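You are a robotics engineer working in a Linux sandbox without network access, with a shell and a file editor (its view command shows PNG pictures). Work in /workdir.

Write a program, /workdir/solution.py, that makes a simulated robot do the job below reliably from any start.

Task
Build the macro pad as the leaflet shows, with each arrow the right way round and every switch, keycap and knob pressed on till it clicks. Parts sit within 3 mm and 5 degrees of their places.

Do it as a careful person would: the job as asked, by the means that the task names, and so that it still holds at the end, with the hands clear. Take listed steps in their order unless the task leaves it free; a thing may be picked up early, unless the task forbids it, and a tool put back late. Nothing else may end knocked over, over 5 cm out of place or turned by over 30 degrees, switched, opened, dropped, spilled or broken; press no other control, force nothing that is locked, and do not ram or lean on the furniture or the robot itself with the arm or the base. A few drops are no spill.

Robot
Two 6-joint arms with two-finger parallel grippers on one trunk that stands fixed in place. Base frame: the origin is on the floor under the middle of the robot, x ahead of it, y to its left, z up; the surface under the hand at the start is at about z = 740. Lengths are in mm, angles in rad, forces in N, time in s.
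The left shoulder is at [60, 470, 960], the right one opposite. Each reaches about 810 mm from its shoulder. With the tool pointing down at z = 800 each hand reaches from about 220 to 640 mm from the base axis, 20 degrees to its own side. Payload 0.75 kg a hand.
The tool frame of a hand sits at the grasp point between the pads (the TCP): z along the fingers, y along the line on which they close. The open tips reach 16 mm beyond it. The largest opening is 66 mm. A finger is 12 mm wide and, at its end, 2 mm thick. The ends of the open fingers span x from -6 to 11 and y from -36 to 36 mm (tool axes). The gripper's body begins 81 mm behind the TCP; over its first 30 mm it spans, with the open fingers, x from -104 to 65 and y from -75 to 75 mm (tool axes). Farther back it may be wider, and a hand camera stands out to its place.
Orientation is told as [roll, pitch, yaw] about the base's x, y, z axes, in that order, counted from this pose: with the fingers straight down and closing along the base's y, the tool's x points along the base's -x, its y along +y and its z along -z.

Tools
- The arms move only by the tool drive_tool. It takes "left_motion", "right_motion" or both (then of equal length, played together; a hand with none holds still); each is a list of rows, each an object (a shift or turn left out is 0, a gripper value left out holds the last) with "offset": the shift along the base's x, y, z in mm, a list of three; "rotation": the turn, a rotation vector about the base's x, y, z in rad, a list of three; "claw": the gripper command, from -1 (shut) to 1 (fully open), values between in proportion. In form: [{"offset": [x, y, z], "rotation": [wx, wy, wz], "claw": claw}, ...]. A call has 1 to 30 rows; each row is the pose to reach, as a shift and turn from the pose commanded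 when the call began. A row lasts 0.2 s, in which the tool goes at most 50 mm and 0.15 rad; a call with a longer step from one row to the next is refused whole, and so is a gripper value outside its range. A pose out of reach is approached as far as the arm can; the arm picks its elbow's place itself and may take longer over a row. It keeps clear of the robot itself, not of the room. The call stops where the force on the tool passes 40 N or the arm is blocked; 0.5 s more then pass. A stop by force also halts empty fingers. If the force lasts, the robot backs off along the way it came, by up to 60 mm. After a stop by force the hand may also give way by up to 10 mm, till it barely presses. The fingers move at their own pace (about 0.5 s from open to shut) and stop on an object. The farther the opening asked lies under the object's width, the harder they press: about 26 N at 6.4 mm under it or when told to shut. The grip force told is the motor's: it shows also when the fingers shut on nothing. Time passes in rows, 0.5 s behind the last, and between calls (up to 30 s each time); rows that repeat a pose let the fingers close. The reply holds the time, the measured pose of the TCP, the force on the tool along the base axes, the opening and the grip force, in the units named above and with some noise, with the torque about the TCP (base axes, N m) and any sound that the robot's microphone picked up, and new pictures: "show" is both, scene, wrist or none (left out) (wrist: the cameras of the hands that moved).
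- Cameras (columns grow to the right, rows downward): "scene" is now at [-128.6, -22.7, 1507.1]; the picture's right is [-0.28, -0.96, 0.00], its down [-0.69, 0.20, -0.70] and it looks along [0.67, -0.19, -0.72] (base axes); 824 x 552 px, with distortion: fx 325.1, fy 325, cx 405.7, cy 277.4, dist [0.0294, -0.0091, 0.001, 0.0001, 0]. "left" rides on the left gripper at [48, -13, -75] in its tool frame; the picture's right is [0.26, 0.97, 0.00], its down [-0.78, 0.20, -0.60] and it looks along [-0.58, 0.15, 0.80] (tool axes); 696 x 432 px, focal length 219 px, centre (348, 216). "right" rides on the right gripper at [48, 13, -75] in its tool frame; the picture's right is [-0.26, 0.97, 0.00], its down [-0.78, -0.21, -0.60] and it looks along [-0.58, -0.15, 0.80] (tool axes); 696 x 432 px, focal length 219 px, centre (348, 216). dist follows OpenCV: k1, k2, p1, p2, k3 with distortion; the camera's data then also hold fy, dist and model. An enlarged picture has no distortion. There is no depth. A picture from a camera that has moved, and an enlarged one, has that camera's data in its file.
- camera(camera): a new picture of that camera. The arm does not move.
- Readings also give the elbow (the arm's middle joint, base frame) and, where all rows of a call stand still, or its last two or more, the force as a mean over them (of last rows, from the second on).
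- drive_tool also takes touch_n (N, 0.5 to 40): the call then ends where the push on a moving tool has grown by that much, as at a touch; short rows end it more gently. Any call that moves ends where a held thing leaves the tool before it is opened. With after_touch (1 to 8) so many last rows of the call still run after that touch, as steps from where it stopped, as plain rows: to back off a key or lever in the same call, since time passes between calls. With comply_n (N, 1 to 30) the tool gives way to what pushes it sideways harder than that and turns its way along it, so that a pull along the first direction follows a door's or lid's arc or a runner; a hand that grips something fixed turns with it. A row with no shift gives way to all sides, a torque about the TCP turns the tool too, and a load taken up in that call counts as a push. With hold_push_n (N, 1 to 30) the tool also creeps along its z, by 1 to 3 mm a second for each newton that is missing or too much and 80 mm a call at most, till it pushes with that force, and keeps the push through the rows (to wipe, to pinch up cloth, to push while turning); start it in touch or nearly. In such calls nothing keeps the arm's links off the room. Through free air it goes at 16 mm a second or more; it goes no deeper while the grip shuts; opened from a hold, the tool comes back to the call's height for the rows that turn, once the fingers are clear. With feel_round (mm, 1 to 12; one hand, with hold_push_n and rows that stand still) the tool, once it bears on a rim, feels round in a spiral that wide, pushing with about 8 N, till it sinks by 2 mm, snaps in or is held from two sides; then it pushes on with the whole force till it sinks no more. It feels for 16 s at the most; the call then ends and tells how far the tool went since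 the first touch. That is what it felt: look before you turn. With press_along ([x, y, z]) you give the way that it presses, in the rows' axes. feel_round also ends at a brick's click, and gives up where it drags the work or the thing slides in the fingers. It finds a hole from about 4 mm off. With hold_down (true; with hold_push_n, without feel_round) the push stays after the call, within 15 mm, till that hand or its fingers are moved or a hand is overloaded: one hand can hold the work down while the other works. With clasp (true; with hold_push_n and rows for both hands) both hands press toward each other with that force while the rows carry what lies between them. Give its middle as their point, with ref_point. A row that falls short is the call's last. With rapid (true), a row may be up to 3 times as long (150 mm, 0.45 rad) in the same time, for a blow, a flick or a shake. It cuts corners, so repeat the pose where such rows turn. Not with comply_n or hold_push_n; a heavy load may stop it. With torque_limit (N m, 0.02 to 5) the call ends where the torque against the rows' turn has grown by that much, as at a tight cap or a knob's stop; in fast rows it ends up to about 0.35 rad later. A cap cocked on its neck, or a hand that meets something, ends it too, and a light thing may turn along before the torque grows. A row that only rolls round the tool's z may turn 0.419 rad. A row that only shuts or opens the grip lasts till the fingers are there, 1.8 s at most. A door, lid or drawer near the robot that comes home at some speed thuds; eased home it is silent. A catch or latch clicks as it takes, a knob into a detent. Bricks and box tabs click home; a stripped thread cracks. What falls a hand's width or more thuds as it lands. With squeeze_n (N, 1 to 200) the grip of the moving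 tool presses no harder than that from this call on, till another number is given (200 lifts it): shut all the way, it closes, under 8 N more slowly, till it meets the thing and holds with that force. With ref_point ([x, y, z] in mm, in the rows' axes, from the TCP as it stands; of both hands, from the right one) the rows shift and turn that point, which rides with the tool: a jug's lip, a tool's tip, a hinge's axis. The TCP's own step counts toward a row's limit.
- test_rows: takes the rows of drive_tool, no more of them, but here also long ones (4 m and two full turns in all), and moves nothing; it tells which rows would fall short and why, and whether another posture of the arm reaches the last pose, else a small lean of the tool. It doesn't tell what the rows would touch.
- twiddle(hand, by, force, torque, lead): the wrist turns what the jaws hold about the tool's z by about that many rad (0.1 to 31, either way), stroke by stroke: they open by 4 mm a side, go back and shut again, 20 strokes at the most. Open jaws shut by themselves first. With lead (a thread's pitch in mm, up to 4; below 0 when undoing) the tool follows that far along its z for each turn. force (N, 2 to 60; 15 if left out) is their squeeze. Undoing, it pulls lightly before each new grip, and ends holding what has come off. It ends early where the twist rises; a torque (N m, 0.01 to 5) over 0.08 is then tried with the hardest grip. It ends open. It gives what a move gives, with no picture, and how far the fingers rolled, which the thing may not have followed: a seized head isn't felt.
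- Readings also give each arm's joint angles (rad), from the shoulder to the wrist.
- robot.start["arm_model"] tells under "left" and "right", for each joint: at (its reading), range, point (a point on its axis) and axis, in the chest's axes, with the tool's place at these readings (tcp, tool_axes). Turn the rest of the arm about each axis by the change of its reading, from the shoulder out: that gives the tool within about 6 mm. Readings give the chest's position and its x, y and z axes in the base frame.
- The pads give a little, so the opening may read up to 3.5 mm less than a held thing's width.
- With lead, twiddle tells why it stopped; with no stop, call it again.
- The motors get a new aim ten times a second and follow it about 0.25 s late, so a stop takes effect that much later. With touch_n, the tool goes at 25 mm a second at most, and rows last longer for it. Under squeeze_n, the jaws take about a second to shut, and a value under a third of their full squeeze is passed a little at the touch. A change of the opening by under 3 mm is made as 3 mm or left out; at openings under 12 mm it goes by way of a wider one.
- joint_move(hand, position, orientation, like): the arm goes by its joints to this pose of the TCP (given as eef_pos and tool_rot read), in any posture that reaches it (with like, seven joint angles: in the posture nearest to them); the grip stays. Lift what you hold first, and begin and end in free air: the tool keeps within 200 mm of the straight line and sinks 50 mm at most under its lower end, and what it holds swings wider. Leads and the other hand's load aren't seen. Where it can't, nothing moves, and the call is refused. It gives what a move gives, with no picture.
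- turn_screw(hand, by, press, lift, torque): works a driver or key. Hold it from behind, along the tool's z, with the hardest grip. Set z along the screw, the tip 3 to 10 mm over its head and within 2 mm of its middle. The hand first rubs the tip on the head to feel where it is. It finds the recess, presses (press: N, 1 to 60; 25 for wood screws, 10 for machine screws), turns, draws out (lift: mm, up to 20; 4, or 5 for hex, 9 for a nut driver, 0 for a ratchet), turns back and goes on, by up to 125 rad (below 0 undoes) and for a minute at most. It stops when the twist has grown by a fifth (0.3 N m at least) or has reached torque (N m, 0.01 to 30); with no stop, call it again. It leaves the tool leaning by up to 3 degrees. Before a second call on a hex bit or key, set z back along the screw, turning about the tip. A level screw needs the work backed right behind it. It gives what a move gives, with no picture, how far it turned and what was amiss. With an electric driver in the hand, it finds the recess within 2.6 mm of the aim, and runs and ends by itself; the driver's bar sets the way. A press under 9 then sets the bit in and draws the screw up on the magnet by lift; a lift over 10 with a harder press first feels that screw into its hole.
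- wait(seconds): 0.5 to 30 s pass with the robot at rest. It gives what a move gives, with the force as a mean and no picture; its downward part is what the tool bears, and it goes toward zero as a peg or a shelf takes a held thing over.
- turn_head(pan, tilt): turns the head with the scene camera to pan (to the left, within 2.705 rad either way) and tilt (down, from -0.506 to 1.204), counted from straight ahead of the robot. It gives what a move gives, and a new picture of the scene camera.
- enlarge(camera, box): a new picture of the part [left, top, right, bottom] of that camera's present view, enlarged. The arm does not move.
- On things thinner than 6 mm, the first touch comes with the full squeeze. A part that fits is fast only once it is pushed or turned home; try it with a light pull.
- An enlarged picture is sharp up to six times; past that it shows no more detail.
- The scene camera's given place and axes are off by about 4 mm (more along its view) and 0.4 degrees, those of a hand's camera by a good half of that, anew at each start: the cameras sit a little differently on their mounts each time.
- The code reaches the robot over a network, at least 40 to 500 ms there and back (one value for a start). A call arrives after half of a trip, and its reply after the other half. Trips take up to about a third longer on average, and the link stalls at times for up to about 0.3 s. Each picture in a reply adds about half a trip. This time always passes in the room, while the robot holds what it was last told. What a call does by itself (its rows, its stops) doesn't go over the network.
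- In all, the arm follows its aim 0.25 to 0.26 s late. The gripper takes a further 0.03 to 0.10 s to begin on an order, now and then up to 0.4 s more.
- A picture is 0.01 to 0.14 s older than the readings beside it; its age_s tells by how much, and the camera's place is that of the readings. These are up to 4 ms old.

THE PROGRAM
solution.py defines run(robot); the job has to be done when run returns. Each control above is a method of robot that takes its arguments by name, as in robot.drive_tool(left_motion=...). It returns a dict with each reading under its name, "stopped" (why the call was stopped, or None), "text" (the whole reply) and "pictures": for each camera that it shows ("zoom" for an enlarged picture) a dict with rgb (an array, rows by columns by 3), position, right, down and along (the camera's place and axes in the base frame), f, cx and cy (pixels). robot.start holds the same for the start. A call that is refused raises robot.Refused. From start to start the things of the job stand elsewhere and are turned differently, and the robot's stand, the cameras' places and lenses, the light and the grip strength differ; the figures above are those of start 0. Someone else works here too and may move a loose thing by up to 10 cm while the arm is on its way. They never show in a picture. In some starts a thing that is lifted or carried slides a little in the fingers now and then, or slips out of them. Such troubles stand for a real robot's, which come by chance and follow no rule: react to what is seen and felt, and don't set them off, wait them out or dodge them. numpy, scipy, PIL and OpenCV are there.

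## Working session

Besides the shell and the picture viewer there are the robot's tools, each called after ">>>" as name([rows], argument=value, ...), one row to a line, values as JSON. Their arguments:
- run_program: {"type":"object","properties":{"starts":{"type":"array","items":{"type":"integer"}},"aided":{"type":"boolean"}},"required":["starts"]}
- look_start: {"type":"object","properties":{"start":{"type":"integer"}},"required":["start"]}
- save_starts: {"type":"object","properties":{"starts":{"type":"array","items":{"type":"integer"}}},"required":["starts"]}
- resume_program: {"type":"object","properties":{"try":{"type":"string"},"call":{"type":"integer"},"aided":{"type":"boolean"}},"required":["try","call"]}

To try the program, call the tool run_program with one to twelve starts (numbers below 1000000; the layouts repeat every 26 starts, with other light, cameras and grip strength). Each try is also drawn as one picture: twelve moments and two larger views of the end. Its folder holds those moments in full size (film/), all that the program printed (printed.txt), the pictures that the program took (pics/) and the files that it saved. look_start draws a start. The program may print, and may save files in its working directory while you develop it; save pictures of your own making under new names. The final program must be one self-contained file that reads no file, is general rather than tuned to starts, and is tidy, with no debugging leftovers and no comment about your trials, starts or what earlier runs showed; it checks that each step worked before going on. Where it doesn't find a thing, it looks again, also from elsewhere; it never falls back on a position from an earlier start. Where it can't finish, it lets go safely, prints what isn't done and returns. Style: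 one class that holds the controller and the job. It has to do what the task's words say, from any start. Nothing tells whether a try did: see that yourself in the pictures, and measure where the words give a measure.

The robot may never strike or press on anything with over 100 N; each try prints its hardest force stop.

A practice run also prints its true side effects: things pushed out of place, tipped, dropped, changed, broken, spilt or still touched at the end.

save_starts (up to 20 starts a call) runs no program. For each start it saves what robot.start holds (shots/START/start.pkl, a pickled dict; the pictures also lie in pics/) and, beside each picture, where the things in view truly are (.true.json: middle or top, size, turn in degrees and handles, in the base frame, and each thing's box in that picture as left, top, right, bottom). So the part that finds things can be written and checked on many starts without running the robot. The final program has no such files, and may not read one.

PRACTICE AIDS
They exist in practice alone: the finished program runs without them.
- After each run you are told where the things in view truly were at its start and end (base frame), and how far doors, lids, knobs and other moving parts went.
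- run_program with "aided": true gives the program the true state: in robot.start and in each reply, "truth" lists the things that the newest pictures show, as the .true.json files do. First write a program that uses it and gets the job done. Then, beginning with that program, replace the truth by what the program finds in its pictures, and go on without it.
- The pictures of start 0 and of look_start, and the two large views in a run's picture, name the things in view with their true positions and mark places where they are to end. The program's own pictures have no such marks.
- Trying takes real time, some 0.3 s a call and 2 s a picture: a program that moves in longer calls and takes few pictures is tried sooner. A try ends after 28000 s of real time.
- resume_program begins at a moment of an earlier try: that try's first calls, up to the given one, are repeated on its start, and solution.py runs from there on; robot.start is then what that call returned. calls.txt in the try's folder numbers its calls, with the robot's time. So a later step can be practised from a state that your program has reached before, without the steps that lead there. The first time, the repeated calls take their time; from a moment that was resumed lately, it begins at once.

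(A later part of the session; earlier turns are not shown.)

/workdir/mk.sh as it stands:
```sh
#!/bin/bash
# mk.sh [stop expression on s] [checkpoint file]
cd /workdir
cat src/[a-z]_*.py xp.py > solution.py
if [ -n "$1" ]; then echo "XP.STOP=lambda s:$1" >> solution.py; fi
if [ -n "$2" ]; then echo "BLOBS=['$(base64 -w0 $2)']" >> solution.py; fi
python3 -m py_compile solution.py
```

```bash
cd /workdir && cat src/n_plan.py src/o_job.py
```

```text
    # ------------------------------------------------------------ planning

    def lying(self, *but):
        """The things that lie at a known place; the pad stands for all that is built into it."""
        return [thing for thing in self.things if thing.frame is not None and not any(thing is other for other in but)]

    def missing(self):
        return [thing for thing in self.things if thing.frame is None and not thing.seated
                and not any(thing is hand.load for hand in self.hands)]

    def remaining(self):
        return [thing for step in self.steps for thing in step if not thing.seated]

    def reach_costs(self, grasps, frames, lean=0.0):
        """Cost of each grasp on a part at each of some poses; indexed by pose, hand, place of the grasp and tilt."""
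        tools = frames[:, None, None] @ grasps
        return np.stack([strain(hand.arm, tools, lean) for hand in self.hands], 1) + (TILTS / 0.42) ** 2

    def pick_costs(self, thing):
        cost = self.reach_costs(thing.grasps, thing.frame[None])[0]
        return cost + crowding(thing.frame @ thing.grasps, min(thing.width + 11, 66), self.lying(thing), self.clutter) + thing.failures

    def seat_costs(self, thing, seats, crowd=0.0):
        """Like reach_costs, for a part that may be turned onto its seat in any way that looks the same."""
        cost = self.reach_costs(thing.grasps, seats, thing.lean) * (1.5 if thing.lean else 1) + crowd
        return cost.min(2, keepdims=True) if thing.symmetry > 1 else cost

    def neighbour_costs(self, thing, tools, later=False):
        """How near the fingers come to the caps and knobs on the pad: now, or once all the others are on."""
        others = [Record(frame=self.pad.frame @ other.seat, boxes=other.boxes) for other in self.things
                  if other.kind in ("cap", "knob") and other is not thing and (other.seated or later and other.kind == thing.kind)]
        return crowding(tools, thing.width + 1, others + self.lying(thing, self.pad), self.clutter)

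    def onward_costs(self, thing, later=False):
        seat = self.pad.frame @ thing.seat
        return self.seat_costs(thing, seat[None], self.neighbour_costs(thing, seat @ thing.grasps, later))[0]

    def direct_way(self, thing, onward):
        """The best hand and grasp to take a part with, given what each grasp costs where the part is to go."""
        cost = self.pick_costs(thing) + onward
        side, place, tilt = np.unravel_index(cost.argmin(), cost.shape)
        return Record(cost=cost.min(), hand=self.hands[side], grasp=(place, tilt), stop=None)

    def free_spots(self, thing, keep_clear=()):
        """Poses on the bench that have room for a thing, and how tight each is."""
        room = room_map(self.lying(thing) + list(keep_clear), self.clutter, self.front)
        places = bench_points(np.argwhere(room[::4, ::4] > 14) * 4, TABLE)
        places = places[places[:, 0] < 580]
        places = places[self.chance.integers(len(places), size=2500 if thing.lean else 9000)]
        spots = level_frames(places, self.chance.uniform(-np.pi, np.pi, len(places)))
        spare = room[bench_cells(footprint(thing.boxes) @ np.swapaxes(spots[:, :3, :3], 1, 2) + places[:, None])].min(1)
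        return spots[spare > 9][:1200], np.maximum((26 - spare[spare > 9][:1200]) / 7, 0) ** 2

    def free_spot(self, hand):
        """Where a hand can best put down what it holds."""
        spots, tightness = self.free_spots(hand.load)
        cost = strain(hand.arm, spots @ inverse(hand.hold)) + tightness + norm(spots[:, :2, 3] - (420, 0)) / 150
        if len(spots) == 0 or cost.min() >= OUT_OF_REACH:
            raise Mishap(f"there is no room for the {hand.load.name}")
        return spots[cost.argmin()]

    def way_round(self, thing, onward, keep_clear=()):
        """The best free spot to put a part down on, so that it can be taken anew from there."""
        spots, tightness = self.free_spots(thing, keep_clear)
        if len(spots) == 0:
            return Record(cost=OUT_OF_REACH)
        there = self.reach_costs(thing.grasps, spots)
        first = there + self.pick_costs(thing)
        cost = first.min((1, 2, 3)) + (there + onward).min((1, 2, 3)) + tightness \
            + norm(spots[:, :3, 3] - thing.frame[:3, 3]) / 400
        best = cost.argmin()
        side, place, tilt = np.unravel_index(first[best].argmin(), first[best].shape)
        return Record(cost=cost[best] + DETOUR, hand=self.hands[side], grasp=(place, tilt), stop=spots[best])

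    def next_part(self, parts):
        """Of some parts, one that is easy to build in now, the sooner if the others would crowd it."""
        def urgency(thing):
            now, later = (min(self.direct_way(thing, self.onward_costs(thing, later)).cost, 20) for later in (False, True))
            return now - 3 * (later - now)
        return min(parts, key=urgency)

    def best_way(self, thing):
        onward = self.onward_costs(thing)
        way = self.direct_way(thing, onward)
        if way.cost > DETOUR + onward.min() + 1:
            way = min(way, self.way_round(thing, onward), key=lambda way: way.cost)
        return way

    def in_the_way(self, stations):
        """For each station and each loose thing: whether the pad would come too near it, there or on its way."""
        loose = self.lying(self.pad)
        near = np.zeros((len(stations), len(loose)), bool)
        for index, thing in enumerate(loose):
            points = apply(thing.frame, footprint(thing.boxes)) * [1, 1, 0] + TABLE * UP
            for frames in self.passage(stations):
                local = (points - frames[:, None, :3, 3]) @ frames[:, :3, :3]
                near[:, index] |= distance_to(local, self.pad.boxes).min(1) < 14
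        return loose, near

    def passage(self, stations):
        """The poses on the bench that the pad passes through: it is lifted while empty, and slid after that."""
        if not self.plate.seated:
            return [stations]
        start, turns = self.pad.frame, wrap(np.arctan2(stations[:, 1, 0], stations[:, 0, 0]) - yaw_of(self.pad.frame))
        return [level_frames(start[:3, 3] + share * (stations[:, :3, 3] - start[:3, 3]), yaw_of(start) + share * turns)
                for share in (1, 0.75, 0.5, 0.25)]

    def station_costs(self, stations, moving=True):
        """What it would cost to build in the remaining parts with the pad at each of these poses."""
        loose, near = self.in_the_way(stations)
        total = np.zeros(len(stations))
        for thing in self.remaining():
            onward = self.seat_costs(thing, stations @ thing.seat)
            by_detour = onward.min((1, 2, 3)) + DETOUR * (1 if thing.lean else 3) + 2
            if thing.frame is None:
                total += by_detour
                continue
            picks = self.pick_costs(thing)
            blocks = moving & near[:, [other is thing for other in loose].index(True)]
            direct = np.where(blocks, OUT_OF_REACH, (onward + picks).min((1, 2, 3)) - picks.min())
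            total += np.minimum(direct, by_detour) + blocks * (1 if thing.lean else OUT_OF_REACH)
        return total

    def best_station(self):
        """Where to put the pad so that the arms can build comfortably, and how to take it there."""
        room = room_map([], self.clutter, self.front)
        picks, outline = self.pick_costs(self.pad), footprint(self.pad.boxes)
        places = np.c_[self.chance.uniform((300, -300), (540, 300), (9000, 2)), np.full(9000, TABLE)]
        yaws = self.chance.uniform(-np.pi, np.pi, len(places))
        for _ in range(2):
            stations = level_frames(places, yaws)
            spare = np.min([room[bench_cells(outline @ np.swapaxes(frames[:, :3, :3], 1, 2) + frames[:, None, :3, 3])].min(1)
                            for frames in self.passage(stations)], 0)
            stations, yaws = stations[spare > 10][:1500], yaws[spare > 10][:1500]
            if len(stations) == 0:
                return Record(cost=np.inf)
            moves = self.reach_costs(self.pad.grasps, stations) + picks
            cost = self.station_costs(stations) + moves.min((1, 2, 3))
            order = np.argsort(cost)
            seeds, scatter = np.repeat(order[:20], 25), self.chance.normal(size=(25 * len(order[:20]), 3))
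            scatter[::25] = 0
            places, yaws = stations[seeds, :3, 3] + scatter * [8, 8, 0], yaws[seeds] + 0.12 * scatter[:, 2]
        side, place, tilt = np.unravel_index(moves[order[0]].argmin(), moves[0].shape)
        return Record(cost=cost.min() + DETOUR * (3 if self.plate.seated else 1), hand=self.hands[side],
                      grasp=(place, tilt), stop=stations[order[0]])

    # ------------------------------------------------------------ handling

    def take(self, thing, way):
        """Grips a thing in the planned way; gives False if a close look shows that the plan needs making anew."""
        hand, grasp = way.hand, thing.grasps[way.grasp]
        planned = thing.frame @ grasp
        self.fly(hand, raised(planned, 28), min(thing.width + 11, 66))
        self.sight(hand, thing)
        change = gap(planned, thing.frame @ grasp)
        if norm(change[:3]) > 9 or norm(change[3:]) > 0.15:
            return False
        thing.failures = np.zeros((2, *thing.grasps.shape[:2])) + thing.failures
        thing.failures[(int(hand is self.hands[1]), *way.grasp)] += 3
        self.settle(hand, thing.frame @ grasp, 1.3, 1.1, 4)
        self.grip(hand, 0)
        if not thing.width - 4 < hand.opening < thing.width + 1.2:
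            self.grip(hand, min(thing.width + 11, 66) if hand.opening > 4 else 0)
            raise Mishap(f"the fingers have missed the {thing.name}")
        thing.failures[(int(hand is self.hands[1]), *way.grasp)] -= 3
        off = gap(np.eye(4), inverse(thing.frame @ grasp) @ self.tool(hand))
        hand.hold = hand.first_hold = inverse(grasp @ pose(off[:3] * [1, 0, 1], off[3:] * [0, 1, 0]))
        hand.load, thing.frame = thing, None
        return True

    def lift(self, hand):
        self.travel(hand, self.cruising(hand, raised(self.tool(hand), 10)))
        self.see_load(hand, self.look(hand, apply(self.tool(hand) @ hand.hold, hand.load.shape.corners), 8))

    def let_go(self, hand):
        """Eases off, opens a little and draws back upward; gives the pose that the part was left in."""
        thing, tool = hand.load, self.tool(hand)
        hand.load = None
        self.drive(hand, [hand.angles] * 3, min(thing.width + (4 if thing.lean else 8), 66))
        self.travel(hand, raised(tool, 3), raised(tool, 28))
        return tool @ hand.hold

    def put_down(self, hand, spot):
        thing = hand.load
        self.fly(hand, raised(spot, 14) @ inverse(hand.hold))
        if thing is self.pad:
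            self.see_load(hand, self.look(hand, apply(self.tool(hand) @ hand.hold, thing.shape.corners), 8))
        goal = spot @ inverse(hand.hold)
        self.drive(hand, [self.angles_for(hand, raised(goal, height)) for height in (9, 5, 2, 0, -1.2, -1.2, -1.2)])
        self.leave_on_bench(hand)

    def leave_on_bench(self, hand):
        thing = hand.load
        left = self.let_go(hand)
        self.believe(thing, flat(*left[:2, 3], TABLE, yaw_of(left)), [2, 2, 0.2, 0.002, 0.002, 0.04])
        thing.failures = 0.0

    def shift(self, thing, way):
        """Moves a part to a free spot of the bench."""
        if self.take(thing, way):
            self.lift(way.hand)
            self.put_down(way.hand, way.stop)

    def move_pad(self, way):
        """Clears the way and takes the pad to its station."""
        passage = [Record(frame=frames[0], boxes=self.pad.boxes) for frames in self.passage(way.stop[None])]
        loose, near = self.in_the_way(way.stop[None])
        for thing in itertools.compress(loose, near[0]):
            onward = self.seat_costs(thing, (way.stop @ thing.seat)[None])[0]
            aside = self.way_round(thing, onward, passage)
            if aside.cost >= OUT_OF_REACH:
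                raise Mishap(f"the {thing.name} is in the way and out of reach")
            self.shift(thing, aside)
        if self.in_the_way(way.stop[None])[1].any() or not self.take(self.pad, way):
            return
        hand = way.hand
        if self.plate.seated:
            self.travel(hand, *(raised(step.frame, -0.5) @ inverse(hand.hold) for step in passage[::-1]))
            self.leave_on_bench(hand)
        else:
            self.lift(hand)
            self.put_down(hand, way.stop)
        self.sight(hand, self.pad)
        self.station = self.pad.frame

    def hover(self, hand, height):
        """Holds a part over its seat and measures both; gives the seat's pose."""
        thing = hand.load
        for _ in range(3):
            seats = np.array([self.pad.frame @ thing.seat @ flat(0, 0, 0, 2 * np.pi * turn / thing.symmetry)
                              for turn in range(thing.symmetry)])
            tools = seats @ inverse(hand.hold)
            cost = 1.5 * strain(hand.arm, tools, thing.lean, 0.5) + self.neighbour_costs(thing, tools)
            if cost.min() >= OUT_OF_REACH:
                raise Mishap(f"the seat of the {thing.name} is out of reach")
            seat = inverse(self.pad.frame) @ seats[cost.argmin()]
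            goal = raised(tools[cost.argmin()], height)
            self.fly(hand, goal)
            self.sight(hand, self.pad)
            change = gap(goal, raised(self.pad.frame @ seat @ inverse(hand.hold), height))
            if norm(change[:3]) < 7 and norm(change[3:]) < 0.1:
                break
        return self.pad.frame @ seat

    def height_over(self, hand, seat):
        return (self.tool(hand) @ hand.hold - seat)[2, 3]

    def lay_in(self, hand):
        """Lowers the board or the plate into the case, and checks that it lies at its place."""
        thing = hand.load
        for _ in range(4):
            seat = self.hover(hand, 30)
            goal = seat @ inverse(hand.hold)
            self.settle(hand, raised(goal, 12), 0.8, 2, 4)
            self.drive(hand, [self.angles_for(hand, raised(goal, height)) for height in (10, 8, 6, 4, 2, 0, -2, -2, -2)])
            if self.height_over(hand, seat) < 2:
                break
        else:
            raise Mishap(f"the {thing.name} does not go into the case")
        self.let_go(hand)
        self.believe(thing, seat, [1, 1, 2, 0.03, 0.03, 0.02])
        self.sight(hand, thing)
        self.sight(hand, self.pad)
        self.check_laid(thing)

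    def check_laid(self, thing):
        off = gap(self.pad.frame @ thing.seat, thing.frame)
        if norm(off[:2]) < 2 and abs(off[2]) < 2 and norm(off[3:]) < 0.035:
            self.count_in(thing)
        return thing.seated

    def count_in(self, thing):
        """From now on the part is a piece of the pad."""
        thing.seated, thing.frame = True, None
        self.pad.shape = combined([(self.pad.shape, np.eye(4)), (thing.shape, thing.seat)])
        self.pad.boxes = np.r_[self.pad.boxes, thing.boxes + np.r_[thing.seat[:3, 3], 0, 0, 0, 0]]
        if thing is self.plate:
            self.pad.grasps, self.pad.width, self.pad.failures = thing.seat @ thing.grasps, thing.width, 0.0

    def feel_in(self, hand, seat, aside):
        """Tips the part, sets it on the rim of its seat, slides it till its low side catches, and rights it."""
        thing = hand.load
        low = (hand.arm.shoulder - seat[:3, 3]) * [1, 1, 0]
        if thing.kind != "knob":
            low = seat[:3, :2] @ np.where(low @ seat[:3, :2] < 0, -1, 1)
        low /= norm(low)
        back = low if thing.kind == "switch" else -low
        rim = moved(raised(seat, thing.drop), aside * np.cross(UP, low))
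        deep, force = (1.5, 3.0) if thing.kind == "knob" else (0.9, 2.2)

        def tipped(short, height, share=1.0):
            return moved(rim, np.r_[height * UP - short * back, share * thing.lean * np.cross(UP, low)]) @ inverse(hand.hold)

        self.settle(hand, tipped(2.3, 3.5), 0.9, 1.5, 3, 10)
        self.drive(hand, [self.angles_for(hand, tipped(2.3, height)) for height in (2, 0.5, -deep, -deep, -deep)])
        self.drive(hand, [self.bearing(hand, tipped(2.3 * max(1 - 1.4 * share, 0), -deep - share), share * force * back)
                          for share in np.r_[np.linspace(0.08, 1, 13), 1, 1]])
        self.drive(hand, [self.bearing(hand, tipped(0, -deep - 1 - 1.6 * share, 1 - share), min(2 - 2 * share, 1) * force * back)
                          for share in np.r_[np.linspace(0.15, 1, 7), 1, 1]])

    def press_home(self, hand, seat):
        """Follows a part down as far as it sinks freely; once it is near its seat, pushes till it snaps."""
        thing = hand.load
        goal = moved(seat, (self.tool(hand) @ hand.hold - seat)[:3, 3] * [1, 1, 0]) @ inverse(hand.hold)
        height = self.height_over(hand, seat)
        while height > max(1.8, 0.4 * thing.drop) and not self.snapped:
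            self.drive(hand, [self.angles_for(hand, raised(goal, height - 3.5))] * 4)
            if self.height_over(hand, seat) > height - 1:
                return
            height = self.height_over(hand, seat)
        for force in (6, 13, 19, 25):
            if not self.snapped:
                self.drive(hand, [self.bearing(hand, goal, -force * UP)] * 4)

    def snap_on(self, hand):
        thing, self.snapped = hand.load, False
        for aside in (0, 0, 0.9, -0.9, 0):
            seat = self.hover(hand, thing.drop + 20)
            self.feel_in(hand, seat, aside)
            self.press_home(hand, seat)
            if self.snapped:
                self.count_in(thing)
                self.let_go(hand)
                return
            self.travel(hand, self.tool(hand), raised(self.tool(hand), thing.drop + 4))
        raise Mishap(f"the {thing.name} does not snap on")

    # ------------------------------------------------------------ the job

    def prepare(self):
        """Finds the things, and has each hand look at the large ones to learn how its readings are off."""
        for hand in self.hands:
            self.reset_aim(hand)
        self.survey()
        for hand in self.hands[::-1]:
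            large = [thing for thing in self.lying() if not thing.lean]
            large.sort(key=lambda thing: thing is not self.plate)
            for index, thing in enumerate(large):
                outward = (thing.frame[:3, 3] - hand.arm.shoulder) * [1, 1, 0]
                place = hand.arm.shoulder + outward * min(1, (500, 550, 520)[index] / norm(outward))
                yaw = np.arctan2(outward[1], outward[0]) + (0, 0.7, -0.7)[index]
                self.fly(hand, flat(*place[:2], TABLE + (130, 100, 110)[index], yaw) @ pose(turn=(0, -0.15 * index, 0)) @ DOWNWARD, 66)
                if index == 0:
                    self.find_fingers(hand)
                self.locate(self.look(hand, apply(thing.frame, thing.shape.corners), 45 if index == 0 else 25), thing)

    def advance(self, parts):
        """Does the next thing that brings one of these parts nearer to its seat."""
        if self.pad.frame is None or all(thing.frame is None for thing in parts):
            self.survey()
            if self.pad.frame is None or all(thing.frame is None for thing in parts):
                raise Mishap("a part is not to be seen")
        if self.station is None or norm(gap(self.station, self.pad.frame) * [1, 1, 0, 0, 0, 120]) > 15:
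            way = self.best_station()
            if way.cost < self.station_costs(self.pad.frame[None], moving=False)[0]:
                return self.move_pad(way)
            self.station = self.pad.frame
        thing = self.next_part([thing for thing in parts if thing.frame is not None])
        way = self.best_way(thing)
        if way.cost >= OUT_OF_REACH:
            self.station = None
            raise Mishap(f"the {thing.name} is out of reach")
        if way.stop is not None:
            self.shift(thing, way)
        elif self.take(thing, way):
            self.lift(way.hand)
            if thing.lean:
                self.snap_on(way.hand)
            else:
                self.lay_in(way.hand)
            if thing is self.plate:
                self.survey()

    def recover(self):
        """Draws the hands back, takes a fresh look, and puts down what a hand still holds."""
        for hand in self.hands:
            if hand.load is not None and not self.holds(hand):
                hand.load = None
            if not hand.parked:
                self.travel(hand, self.tool(hand), raised(self.tool(hand), 30))
                self.reset_aim(hand)
        self.survey()
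        for hand in self.hands:
            if hand.load is not None:
                self.put_down(hand, self.free_spot(hand))

    def run(self):
        mishaps, ready, upset = 0, False, False
        while self.remaining() and mishaps < 12:
            try:
                if upset:
                    self.recover()
                    upset = False
                if not ready:
                    self.prepare()
                    ready = True
                self.advance(next(parts for parts in ([thing for thing in step if not thing.seated] for step in self.steps) if parts))
            except Mishap as mishap:
                print(f"Trouble: {mishap}")
                mishaps, upset = mishaps + 1, True
        for hand in self.hands:
            self.park(hand)
        if self.remaining():
            print("Not built in:", ", ".join(thing.name for thing in self.remaining()))
```

```bash
cd /workdir && cat xp.py; ls runs | tail -5
```

```text
import pickle, base64, time, json
np.set_printoptions(precision=2,suppress=True,linewidth=170)
def deg(g): return np.r_[g[:3],np.degrees(g[3:])].round(1)
LOG=[]
def log(*a): LOG.append(' '.join(str(x) for x in a));open('log.txt','a').write(LOG[-1]+'\n')
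class Spy:
    def __init__(s,robot,n=0): s.r=robot;s.start=robot.start;s.Refused=robot.Refused;s.n=n;s.last=robot.start;s.t0=time.time();s.truth=None
    def __getattr__(s,name):
        def f(**kw):
            r=getattr(s.r,name)(**kw);s.n+=1
            if 'time_s' in r: s.last=r
            if r.get('truth'): s.truth=r['truth'];open('truth.jsonl','a').write(json.dumps([s.n,r['truth']])+'\n')
            extra=[x for x in r['text'].split('\n') if x.strip() and not x.startswith(('left_','right_','time_s','chest','head pan','left joints','right joints'))]
            if r.get('stopped') or (extra and name in('drive_tool','joint_move')): log('   !!',s.n,r.get('stopped'),' '.join(extra)[:260])
            return r
        return f
class XP(MacroPadBuilder):
    STOP=None
    def at(s): return f"[{s.robot.n} {s.robot.last['time_s']:.0f}s]"
    def checkpoint(s):
        r=s.robot;s.robot=None;s.calls=r.n;pickle.dump(s.__dict__,open(f'ck_{r.n:04d}.ck','wb'));s.robot=r
    def match_in(s,view,shape,frame,doubt):
        f=super().match_in(view,shape,frame,doubt)
        log('     fit',s.robot.n,len(shape.corners),round(f.score,2),f.count,deg(gap(frame,f.frame)),'sd',deg(np.sqrt(np.diag(doubt))))
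        img=np.ascontiguousarray(view.rgb).copy();p=edge_points(view,shape,f.frame,6)
        for u in project(view,apply(f.frame,p.local)): cv2.circle(img,(int(u[0]*16),int(u[1]*16)),14,(0,255,255),-1,cv2.LINE_AA,4)
        s.k=s.k+1 if getattr(s,'kn',0)==s.robot.n else 0;s.kn=s.robot.n
        cv2.imwrite(f'fit_{s.robot.n:04d}_{s.k}.jpg',img[...,::-1],[1,75])
        open('fits.jsonl','a').write(json.dumps([s.robot.n,len(shape.corners),f.score,(inverse(view.frame)@f.frame).round(5).tolist(),view.frame.round(5).tolist()])+'\n')
        return f
    def scene_view(s):
        v=super().scene_view();cv2.imwrite(f'scene_{s.robot.n:04d}.jpg',v.rgb[...,::-1],[1,92]);pickle.dump((v.frame,v.f,v.middle),open(f'scene_{s.robot.n:04d}.pkl','wb'));return v
    def adopt(s,view,things,sightings):
        log('   adopt',things[0].name,len(things),[(round(f.score,2),*f.frame[:2,3].round().tolist()) for f in sightings[:len(things)+1]]);super().adopt(view,things,sightings)
    def survey(s):
        super().survey();log(s.at(),'survey missing',[t.name for t in s.missing()])
    def find_fingers(s,h):
        r=super().find_fingers(h);log('   fingers',r,h.mount[:3,3]-h.told_mount[:3,3]);return r
    def prepare(s):
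        super().prepare()
        for h in s.hands: log('   errors',np.degrees(s.errors[h.slot][:8]).round(1),s.errors[h.slot][8].round(1))
    def drive(s,h,stops,opening=None,**kw):
        try: super().drive(h,stops,opening,**kw)
        finally:
            ref=getattr(s,'ref',None)
            if ref is not None and h.load is not None: log('      rel',s.robot.n,deg(gap(np.eye(4),inverse(ref)@s.tool(h)@h.hold)),'F',h.force,'o',h.opening)
            else: log('      drv',s.robot.n,deg(gap(s.true_tool(h,h.plan)[0],s.tool(h))),'F',h.force,'o',h.opening)
    def take(s,t,w):
        log(s.at(),'take',t.name,w.hand.name,w.grasp[0],round(TILTS[w.grasp[1]],2),'cost',round(w.cost,1),'at',t.frame[:3,3].round(),round(np.degrees(yaw_of(t.frame))),'tilt',round(np.degrees(tilt_of(t.frame))),'stop',None if w.stop is None else (w.stop[:2,3].round(),round(np.degrees(yaw_of(w.stop)))))
        return super().take(t,w)
    def see_load(s,h,v):
        first=h.first_hold;super().see_load(h,v);log('    load',deg(gap(first,h.hold)),'SLID' if h.first_hold is not first else '')
    def feel_in(s,h,seat,aside):
        T=seat@inverse(h.hold);log(s.at(),'feel',h.load.name,'span',round(norm(wrist_of(h.arm,T))),'q',s.angles_for(h,T),'tilt',round(np.pi-tilt_of(T),2));s.ref=raised(seat,h.load.drop)
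        try: super().feel_in(h,seat,aside)
        finally: s.ref=None
    def press_home(s,h,seat):
        s.ref=seat
        try: super().press_home(h,seat)
        finally: s.ref=None
        log(s.at(),'pressed',h.load.name,s.snapped);s.tries=getattr(s,'tries',[])+[h.load.kind[0]+('+' if s.snapped else '-')]
    def check_laid(s,t):
        log(s.at(),'laid',t.name,deg(gap(s.pad.frame@t.seat,t.frame)));return super().check_laid(t)
    def recover(s):
        log(s.at(),'RECOVER');super().recover()
    def advance(s,parts):
        s.checkpoint()
        if s.STOP and s.STOP(s): raise StopIteration
        try: return super().advance(parts)
        except Mishap as m: log(s.at(),'MISHAP',m);raise
def run(robot):
    s=XP(Spy(robot))
    for blob in globals().get('BLOBS',[]):
        if robot.start['time_s']>0: s.__dict__=pickle.loads(base64.b64decode(blob));s.robot=Spy(robot,s.calls);s.read(robot.start);s.prepare=lambda:None;s.checkpoint=lambda:None
    try: s.run()
    except StopIteration: pass
    print(''.join(getattr(s,'tries',[])),'real',round(time.time()-s.robot.t0))
025_start7
026_start7
027_start7
028_start7
029_start7
```

```bash
cd /workdir && ./mk.sh "sum(t.seated for t in s.things)>=4" && tail -3 solution.py
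```

```text
    except StopIteration: pass
    print(''.join(getattr(s,'tries',[])),'real',round(time.time()-s.robot.t0))
XP.STOP=lambda s:sum(t.seated for t in s.things)>=4
```

>>> run_program(starts=[2,3,7], aided=true)

```text
start 2: the program crashed; ended at 55 s after 26 calls; force stops 0; side effects: none; picture: runs/030_start2/film.png
truly, at the start (base frame, mm): macro pad case middle [535.0, 80.0, 750.0], turned -145.0 degrees; keypad circuit board middle [349.0, 139.0, 760.0], turned 133.0 degrees; switch plate middle [299.0, -68.0, 756.0], turned -94.0 degrees; key switch middle [407.0, 239.0, 748.0], turned -100.0 degrees; red keycap middle [568.0, -48.0, 746.0], turned -71.0 degrees; key switch middle [403.0, 147.0, 748.0], turned -104.0 degrees; orange keycap middle [396.0, 18.0, 746.0], turned -6.0 degrees; key switch middle [471.0, 220.0, 748.0], turned -97.0 degrees; yellow keycap middle [423.0, -195.0, 746.0], turned 60.0 degrees; key switch middle [458.0, 187.0, 748.0], turned -83.0 degrees; green keycap middle [479.0, -155.0, 746.0], turned 178.0 degrees; key switch middle [572.0, 242.0, 748.0], turned -61.0 degrees; blue keycap middle [571.0, -101.0, 746.0], turned -7.0 degrees; key switch middle [533.0, 229.0, 748.0], turned -100.0 degrees; purple keycap middle [466.0, -53.0, 746.0], turned -58.0 degrees; gold knob middle [586.0, 200.0, 748.0], turned -165.0 degrees
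truly, at the end (base frame, mm): macro pad case middle [535.0, 80.0, 750.0], turned -145.0 degrees; keypad circuit board middle [349.0, 139.0, 760.0], turned 133.0 degrees; switch plate middle [299.0, -68.0, 756.0], turned -94.0 degrees; key switch middle [407.0, 239.0, 748.0], turned -100.0 degrees; red keycap middle [568.0, -48.0, 746.0], turned -71.0 degrees; key switch middle [403.0, 147.0, 748.0], turned -104.0 degrees; orange keycap middle [396.0, 18.0, 746.0], turned -6.0 degrees; key switch middle [471.0, 220.0, 748.0], turned -97.0 degrees; yellow keycap middle [423.0, -195.0, 746.0], turned 60.0 degrees; key switch middle [458.0, 187.0, 748.0], turned -83.0 degrees; green keycap middle [479.0, -155.0, 746.0], turned 178.0 degrees; key switch middle [572.0, 242.0, 748.0], turned -61.0 degrees; blue keycap middle [571.0, -101.0, 746.0], turned -7.0 degrees; key switch middle [533.0, 229.0, 748.0], turned -100.0 degrees; purple keycap middle [466.0, -53.0, 746.0], turned -58.0 degrees; gold knob middle [586.0, 200.0, 748.0], turned -165.0 degrees
Traceback (most recent call last):
  File "solution.py", line 1690, in run
    try: s.run()
         ~~~~~^^
  File "solution.py", line 1606, in run
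    self.advance(next(parts for parts in ([thing for thing in step if not thing.seated] for step in self.steps) if parts))
    ~~~~~~~~~~~~^^^^^^^^^^^^^^^^^^^^^^^^^^^^^^^^^^^^^^^^^^^^^^^^^^^^^^^^^^^^^^^^^^^^^^^^^^^^^^^^^^^^^^^^^^^^^^^^^^^^^^^^^^
  File "solution.py", line 1683, in advance
    if s.STOP and s.STOP(s): raise StopIteration
                  ~~~~~~^^^
TypeError: <lambda>() takes 1 positional argument but 2 were given

start 3: the program crashed; ended at 54 s after 26 calls; force stops 0; side effects: none; picture: runs/030_start3/film.png
truly, at the start (base frame, mm): macro pad case middle [451.0, -55.0, 750.0], turned 2.0 degrees; keypad circuit board middle [492.0, 64.0, 765.0], turned 92.0 degrees; switch plate middle [327.0, -243.0, 756.0], turned -101.0 degrees; key switch middle [416.0, 123.0, 748.0], turned -60.0 degrees; red keycap middle [416.0, -219.0, 746.0], turned -33.0 degrees; key switch middle [405.0, 42.0, 748.0], turned -57.0 degrees; orange keycap middle [622.0, -237.0, 746.0], turned 37.0 degrees; key switch middle [470.0, 85.0, 748.0], turned -90.0 degrees; yellow keycap middle [569.0, -237.0, 746.0], turned 39.0 degrees; key switch middle [470.0, 35.0, 748.0], turned -90.0 degrees; green keycap middle [557.0, -138.0, 746.0], turned 64.0 degrees; blue keycap middle [495.0, -317.0, 746.0], turned -57.0 degrees; purple keycap middle [405.0, -261.0, 746.0], turned -74.0 degrees; gold knob middle [558.0, 107.0, 748.0], turned 108.0 degrees; silver knob middle [474.0, -191.0, 748.0], turned -56.0 degrees; board rest middle [330.0, -15.0, 747.0], turned -90.0 degrees
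truly, at the end (base frame, mm): macro pad case middle [451.0, -55.0, 750.0], turned 2.0 degrees; keypad circuit board middle [492.0, 64.0, 765.0], turned 92.0 degrees; switch plate middle [327.0, -243.0, 756.0], turned -101.0 degrees; key switch middle [416.0, 123.0, 748.0], turned -60.0 degrees; red keycap middle [416.0, -219.0, 746.0], turned -33.0 degrees; key switch middle [405.0, 42.0, 748.0], turned -57.0 degrees; orange keycap middle [622.0, -237.0, 746.0], turned 37.0 degrees; key switch middle [470.0, 85.0, 748.0], turned -90.0 degrees; yellow keycap middle [569.0, -237.0, 746.0], turned 39.0 degrees; key switch middle [470.0, 35.0, 748.0], turned -90.0 degrees; green keycap middle [557.0, -138.0, 746.0], turned 64.0 degrees; key switch middle [520.0, 85.0, 748.0], turned -90.0 degrees; blue keycap middle [495.0, -317.0, 746.0], turned -57.0 degrees; key switch middle [520.0, 35.0, 748.0], turned -90.0 degrees; purple keycap middle [405.0, -261.0, 746.0], turned -74.0 degrees; gold knob middle [558.0, 107.0, 748.0], turned 108.0 degrees
Traceback (most recent call last):
  File "solution.py", line 1690, in run
    try: s.run()
         ~~~~~^^
  File "solution.py", line 1606, in run
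    self.advance(next(parts for parts in ([thing for thing in step if not thing.seated] for step in self.steps) if parts))
    ~~~~~~~~~~~~^^^^^^^^^^^^^^^^^^^^^^^^^^^^^^^^^^^^^^^^^^^^^^^^^^^^^^^^^^^^^^^^^^^^^^^^^^^^^^^^^^^^^^^^^^^^^^^^^^^^^^^^^^
  File "solution.py", line 1683, in advance
    if s.STOP and s.STOP(s): raise StopIteration
                  ~~~~~~^^^
TypeError: <lambda>() takes 1 positional argument but 2 were given

start 7: the program crashed; ended at 51 s after 26 calls; force stops 0; side effects: none; picture: runs/030_start7/film.png
truly, at the start (base frame, mm): macro pad case middle [470.0, 109.0, 750.0], turned 170.0 degrees; keypad circuit board middle [338.0, 306.0, 749.0], turned 147.0 degrees; switch plate middle [328.0, 60.0, 756.0], turned -87.0 degrees; key switch middle [462.0, 190.0, 748.0], turned -84.0 degrees; red keycap middle [521.0, -12.0, 746.0], turned -81.0 degrees; key switch middle [382.0, 211.0, 748.0], turned -127.0 degrees; orange keycap middle [471.0, -13.0, 746.0], turned -30.0 degrees; key switch middle [438.0, 283.0, 748.0], turned -110.0 degrees; yellow keycap middle [415.0, -25.0, 746.0], turned -67.0 degrees; key switch middle [579.0, 239.0, 748.0], turned -78.0 degrees; green keycap middle [459.0, 29.0, 746.0], turned 129.0 degrees; key switch middle [488.0, 275.0, 748.0], turned -121.0 degrees; blue keycap middle [512.0, -97.0, 746.0], turned -91.0 degrees; key switch middle [478.0, 237.0, 748.0], turned -80.0 degrees; purple keycap middle [366.0, -108.0, 746.0], turned 160.0 degrees; gold knob middle [567.0, 296.0, 748.0], turned -112.0 degrees
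truly, at the end (base frame, mm): macro pad case middle [470.0, 109.0, 750.0], turned 170.0 degrees; keypad circuit board middle [338.0, 306.0, 749.0], turned 147.0 degrees; switch plate middle [328.0, 60.0, 756.0], turned -87.0 degrees; key switch middle [462.0, 190.0, 748.0], turned -84.0 degrees; red keycap middle [521.0, -12.0, 746.0], turned -81.0 degrees; key switch middle [382.0, 211.0, 748.0], turned -127.0 degrees; orange keycap middle [471.0, -13.0, 746.0], turned -30.0 degrees; key switch middle [438.0, 283.0, 748.0], turned -110.0 degrees; yellow keycap middle [415.0, -25.0, 746.0], turned -67.0 degrees; key switch middle [579.0, 239.0, 748.0], turned -78.0 degrees; green keycap middle [459.0, 29.0, 746.0], turned 129.0 degrees; key switch middle [488.0, 275.0, 748.0], turned -121.0 degrees; blue keycap middle [512.0, -97.0, 746.0], turned -91.0 degrees; key switch middle [478.0, 237.0, 748.0], turned -80.0 degrees; purple keycap middle [366.0, -108.0, 746.0], turned 160.0 degrees; gold knob middle [567.0, 296.0, 748.0], turned -112.0 degrees
Traceback (most recent call last):
  File "solution.py", line 1690, in run
    try: s.run()
         ~~~~~^^
  File "solution.py", line 1606, in run
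    self.advance(next(parts for parts in ([thing for thing in step if not thing.seated] for step in self.steps) if parts))
    ~~~~~~~~~~~~^^^^^^^^^^^^^^^^^^^^^^^^^^^^^^^^^^^^^^^^^^^^^^^^^^^^^^^^^^^^^^^^^^^^^^^^^^^^^^^^^^^^^^^^^^^^^^^^^^^^^^^^^^
  File "solution.py", line 1683, in advance
    if s.STOP and s.STOP(s): raise StopIteration
                  ~~~~~~^^^
TypeError: <lambda>() takes 1 positional argument but 2 were given
```

```bash
cd /workdir && sed -i 's/if s.STOP and s.STOP(s)/if s.STOP and s.STOP()/' xp.py && for n in 2 3 7; do echo == $n; cat runs/030_start$n/log.txt; done; ls runs/030_start2
```

```text
== 2
      drv 3 [-1.1  0.4  0.9 -0.  -0.3 -0.2] F [ 2.4 -1.1  1.4] o 66.0
      drv 4 [-0.9  1.4  1.4 -0.1 -0.3  0.1] F [1.9 1.  1. ] o 66.0
   adopt case 1 [(0.65, 527.0, 78.0)]
   adopt board 1 [(0.76, 345.0, 142.0)]
   adopt plate 1 [(0.86, 292.0, -66.0), (0.26, 612.0, -349.0)]
   adopt switch 6 [(0.66, 565.0, 242.0), (0.65, 452.0, 188.0), (0.62, 526.0, 230.0), (0.62, 465.0, 221.0), (0.61, 402.0, 241.0), (0.59, 397.0, 149.0)]
   adopt red 1 [(0.84, 560.0, -47.0), (0.39, 387.0, -285.0)]
   adopt orange 1 [(0.77, 389.0, 20.0)]
   adopt yellow 1 [(0.78, 415.0, -193.0), (0.29, 339.0, -260.0)]
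   adopt green 1 [(0.82, 471.0, -153.0), (0.29, 291.0, -260.0)]
   adopt blue 1 [(0.74, 562.0, -99.0), (0.36, 435.0, -285.0)]
   adopt purple 1 [(0.83, 459.0, -52.0)]
   adopt gold 1 [(0.73, 580.0, 201.0)]
   adopt silver 1 [(0.5, 617.0, -19.0), (0.36, 391.0, 147.0)]
[11 10s] survey missing []
      drv 12 [-1.5  0.  -2.3 -0.3  0.   0.4] F [ 0.1 -0.2  1.2] o 66.0
   fingers True [ 0.34 -2.64  0.87]
     fit 14 36 0.75 390 [ 5.4  7.8  2.4  1.4 -2.3 -1. ] sd [14.3 16.  12.7  3.6  3.3  4.2]
      drv 15 [-0.  -0.6 -1.5 -0.1  0.2 -0. ] F [-0.3  0.1  1.1] o 66.0
     fit 16 86 0.61 392 [ 1.1 -0.8 -0.4  0.5 -0.5 -0. ] sd [3.  2.3 6.3 0.9 0.9 0.4]
      drv 17 [-0.2  0.2 -0.3  0.1  0.2  0.2] F [-0.5 -0.5  0.9] o 66.0
     fit 18 112 0.68 218 [-2.7  2.4  5.8  1.3  0.   0. ] sd [3.  1.6 5.  2.4 2.4 0.4]
      drv 19 [-1.1 -0.2  2.  -0.  -0.3  0. ] F [2.1 1.4 1.2] o 66.0
      drv 20 [-1.  -0.8 -1.9  0.3  0.1 -0. ] F [-0.3 -1.7  1.1] o 66.0
   fingers True [ 1.17 -0.71  1.38]
     fit 22 36 0.85 397 [20.3  1.6  2.1  0.6 -2.5  4.4] sd [14.6 15.9 15.6  2.9  2.5  4.2]
      drv 23 [-0.5  0.9 -1.  -0.1  0.1 -0.2] F [0.2 0.2 0.5] o 66.0
     fit 24 86 0.71 644 [-0.1 -4.6 -0.1  0.3 -0.6  0. ] sd [1.7 2.5 2.2 0.6 0.7 0.4]
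      drv 25 [ 0.6 -0.4 -0.4  0.2 -0.1 -0.1] F [-0.2 -1.3  1.1] o 66.0
     fit 26 112 0.71 559 [-3.  -1.1  0.6 -0.1 -1.  -0.2] sd [1.4 1.3 1.8 0.6 0.5 0.3]
   errors [-0.6  0.2 -0.2  3.1  0.9 -6.3 -0.1 -0.1] -1.0
   errors [-0.7 -0.3  0.5  0.6  1.8 -1.8 -0.  -0.5] -0.8
== 3
      drv 3 [-0.7 -1.1  1.  -0.1 -0.1 -0.1] F [ 2.5 -0.3  0.9] o 66.0
      drv 4 [-1.8  0.6  1.5  0.1 -0.1  0. ] F [2.4 0.1 1.3] o 66.0
   adopt case 1 [(0.5, 463.0, -47.0)]
   adopt board 1 [(0.71, 503.0, 72.0)]
   adopt plate 1 [(0.85, 338.0, -237.0), (0.24, 638.0, -475.0)]
   adopt switch 6 [(0.63, 423.0, 130.0), (0.62, 413.0, 49.0)]
   adopt red 1 [(0.82, 426.0, -211.0), (0.37, 407.0, -430.0)]
   adopt orange 1 [(0.77, 633.0, -228.0)]
   adopt yellow 1 [(0.77, 581.0, -229.0), (0.31, 358.0, -406.0)]
   adopt green 1 [(0.82, 568.0, -130.0), (0.28, 311.0, -407.0)]
   adopt blue 1 [(0.78, 507.0, -309.0), (0.35, 456.0, -430.0)]
   adopt purple 1 [(0.81, 416.0, -253.0)]
   adopt gold 1 [(0.72, 567.0, 116.0), (np.float32(0.23), 552.0, 113.0)]
   adopt silver 1 [(0.54, 485.0, -184.0), (0.46, 601.0, 390.0)]
[11 10s] survey missing ['switch', 'switch', 'switch', 'switch']
      drv 12 [-0.3 -0.1 -1.6 -0.2  0.1  0.3] F [0.  0.6 0.8] o 66.0
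   fingers True [ 2.35  1.34 -1.77]
     fit 14 36 0.86 463 [-10.1  -8.    1.5  -0.3   0.1  -0.5] sd [15.5 14.6 10.5  3.3  3.4  4.3]
      drv 15 [ 0.6 -0.5 -0.9 -0.1 -0.1 -0. ] F [0.3 0.3 1.4] o 66.0
     fit 16 86 0.69 764 [-1.2 -0.8  3.9  1.4 -1.3  0.1] sd [3.4 2.1 6.8 1.  1.  0.5]
      drv 17 [-1.3  0.2 -0.5  0.   0.1  0.2] F [0.7 0.6 2.3] o 66.0
     fit 18 112 0.78 103 [-0.9  1.2  1.5 -0.1 -0.2  0.2] sd [3.2 1.3 4.8 2.4 2.4 0.4]
      drv 19 [-1.2  0.1  1.3 -0.1 -0.1 -0.1] F [2.  0.  1.4] o 66.0
      drv 20 [-0.2  0.9 -0.9  0.2  0.2 -0.1] F [-0.6 -0.6  1.1] o 66.0
   fingers True [-1.56 -0.09  1.58]
     fit 22 36 0.71 468 [-14.4   5.6  -0.8   0.6   2.3  -1.6] sd [21.7 17.2 23.1  2.9  2.4  4.2]
      drv 23 [-1.4 -0.1 -0.3  0.1  0.   0. ] F [-0.3 -0.3  0.9] o 66.0
     fit 24 86 0.55 622 [ 2.   0.3 -1.3 -0.7  0.4 -0.1] sd [1.7 2.2 2.6 0.5 0.7 0.3]
      drv 25 [-0.2 -0.6  0.1  0.3  0.  -0.2] F [ 0.3 -0.8  1.7] o 66.0
     fit 26 112 0.63 512 [-0.6 -2.5 -0.3 -0.2  0.3 -0.3] sd [1.8 1.4 1.9 0.6 0.8 0.4]
   errors [ 0.8  0.5 -0.1 -2.2 -1.8  3.2 -0.1  0. ] -1.0
   errors [-0.1  0.7 -0.6 -0.1  0.4 -0.1  0.   0.2] 0.1
== 7
      drv 3 [-1.8 -0.9  0.4 -0.  -0.1 -0.3] F [1.9 0.3 1.1] o 65.9
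      drv 4 [-1.4 -0.6  2.   0.2 -0.1  0. ] F [2.2 0.1 1.3] o 65.9
   adopt case 1 [(0.56, 472.0, 108.0)]
   adopt board 1 [(0.7, 337.0, 304.0)]
   adopt plate 1 [(0.83, 328.0, 58.0), (0.26, 628.0, -299.0)]
   adopt switch 6 [(0.64, 477.0, 237.0), (0.64, 461.0, 189.0), (0.61, 578.0, 239.0), (0.59, 437.0, 282.0), (0.58, 486.0, 274.0), (0.58, 382.0, 209.0)]
   adopt red 1 [(0.8, 523.0, -13.0), (0.4, 399.0, -239.0)]
   adopt orange 1 [(0.74, 473.0, -14.0)]
   adopt yellow 1 [(0.78, 417.0, -26.0), (0.34, 350.0, -214.0)]
   adopt green 1 [(0.8, 460.0, 28.0), (0.31, 301.0, -215.0)]
   adopt blue 1 [(0.77, 515.0, -98.0), (0.36, 447.0, -238.0)]
   adopt purple 1 [(0.8, 368.0, -109.0)]
   adopt gold 1 [(0.71, 566.0, 296.0), (0.32, 782.0, -286.0)]
   adopt silver 1 [(0.52, 454.0, -65.0), (0.36, 572.0, 236.0)]
[11 9s] survey missing []
      drv 12 [ 0.3 -0.4 -2.4 -0.1  0.1  0.2] F [0.  0.2 1.4] o 65.9
   fingers True [ 2.02 -1.16 -3.61]
     fit 14 36 0.57 414 [  4.  -12.6  -1.7  -3.7  -0.3  -1.2] sd [15.2 16.2 16.5  3.6  3.3  4.2]
      drv 15 [ 0.1 -0.8 -0.9 -0.2 -0.1 -0.1] F [0.2 0.8 1.6] o 65.9
     fit 16 86 0.58 461 [-2.5  3.1 -2.6 -0.9 -0.4  0.6] sd [2.7 1.8 5.1 0.9 0.9 0.4]
      drv 17 [-0.4 -0.4  0.1  0.  -0.1 -0.1] F [0.5 0.8 0.7] o 65.9
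     fit 18 112 0.0 0 [0. 0. 0. 0. 0. 0.] sd [3.3 2.3 5.3 2.4 2.4 0.4]
      drv 19 [-1.7  1.5  1.5  0.  -0.1  0.1] F [2.9 0.5 0.2] o 65.9
      drv 20 [-0.5 -0.2 -2.4  0.2  0.3  0.1] F [ 0.5 -0.4  1.8] o 65.9
   fingers True [ 1.33 -0.01  2.48]
     fit 22 36 0.8 406 [-1.2 -2.  -0.6  0.4 -0.3 -0.2] sd [14.3 15.4 12.5  2.7  2.5  4.2]
      drv 23 [-1.2 -0.2 -0.3  0.1  0.1 -0.3] F [-0.5 -0.6  1.3] o 65.9
     fit 24 86 0.71 638 [-2.8 -2.8  3.5  0.2 -0.1 -0.3] sd [1.2 1.8 2.1 0.6 0.8 0.4]
      drv 25 [-0.7  0.7 -0.3  0.   0.2 -0.1] F [-0.1 -0.1  1.5] o 65.9
     fit 26 112 0.72 550 [ 6.4  1.7  1.3  1.4 -2.   0.1] sd [3.3 2.2 5.2 2.4 2.4 0.4]
   errors [-0.6  0.5  0.   0.3 -0.1 -0.7  0.3  0.2] 0.9
   errors [-0.4  0.1  0.1  2.  -2.  -1.7  0.1 -0.1] 0.0
calls.txt
ck_0026.ck
film
film.png
fit_0014_0.jpg
fit_0016_0.jpg
fit_0018_0.jpg
fit_0022_0.jpg
fit_0024_0.jpg
fit_0026_0.jpg
fits.jsonl
log.txt
pics
printed.txt
scene_0011.jpg
scene_0011.pkl
solution.py
truth.jsonl
```

```bash
cd /workdir && ./mk.sh "sum(t.seated for t in s.things)>=4"
```

```text
(no output)
```

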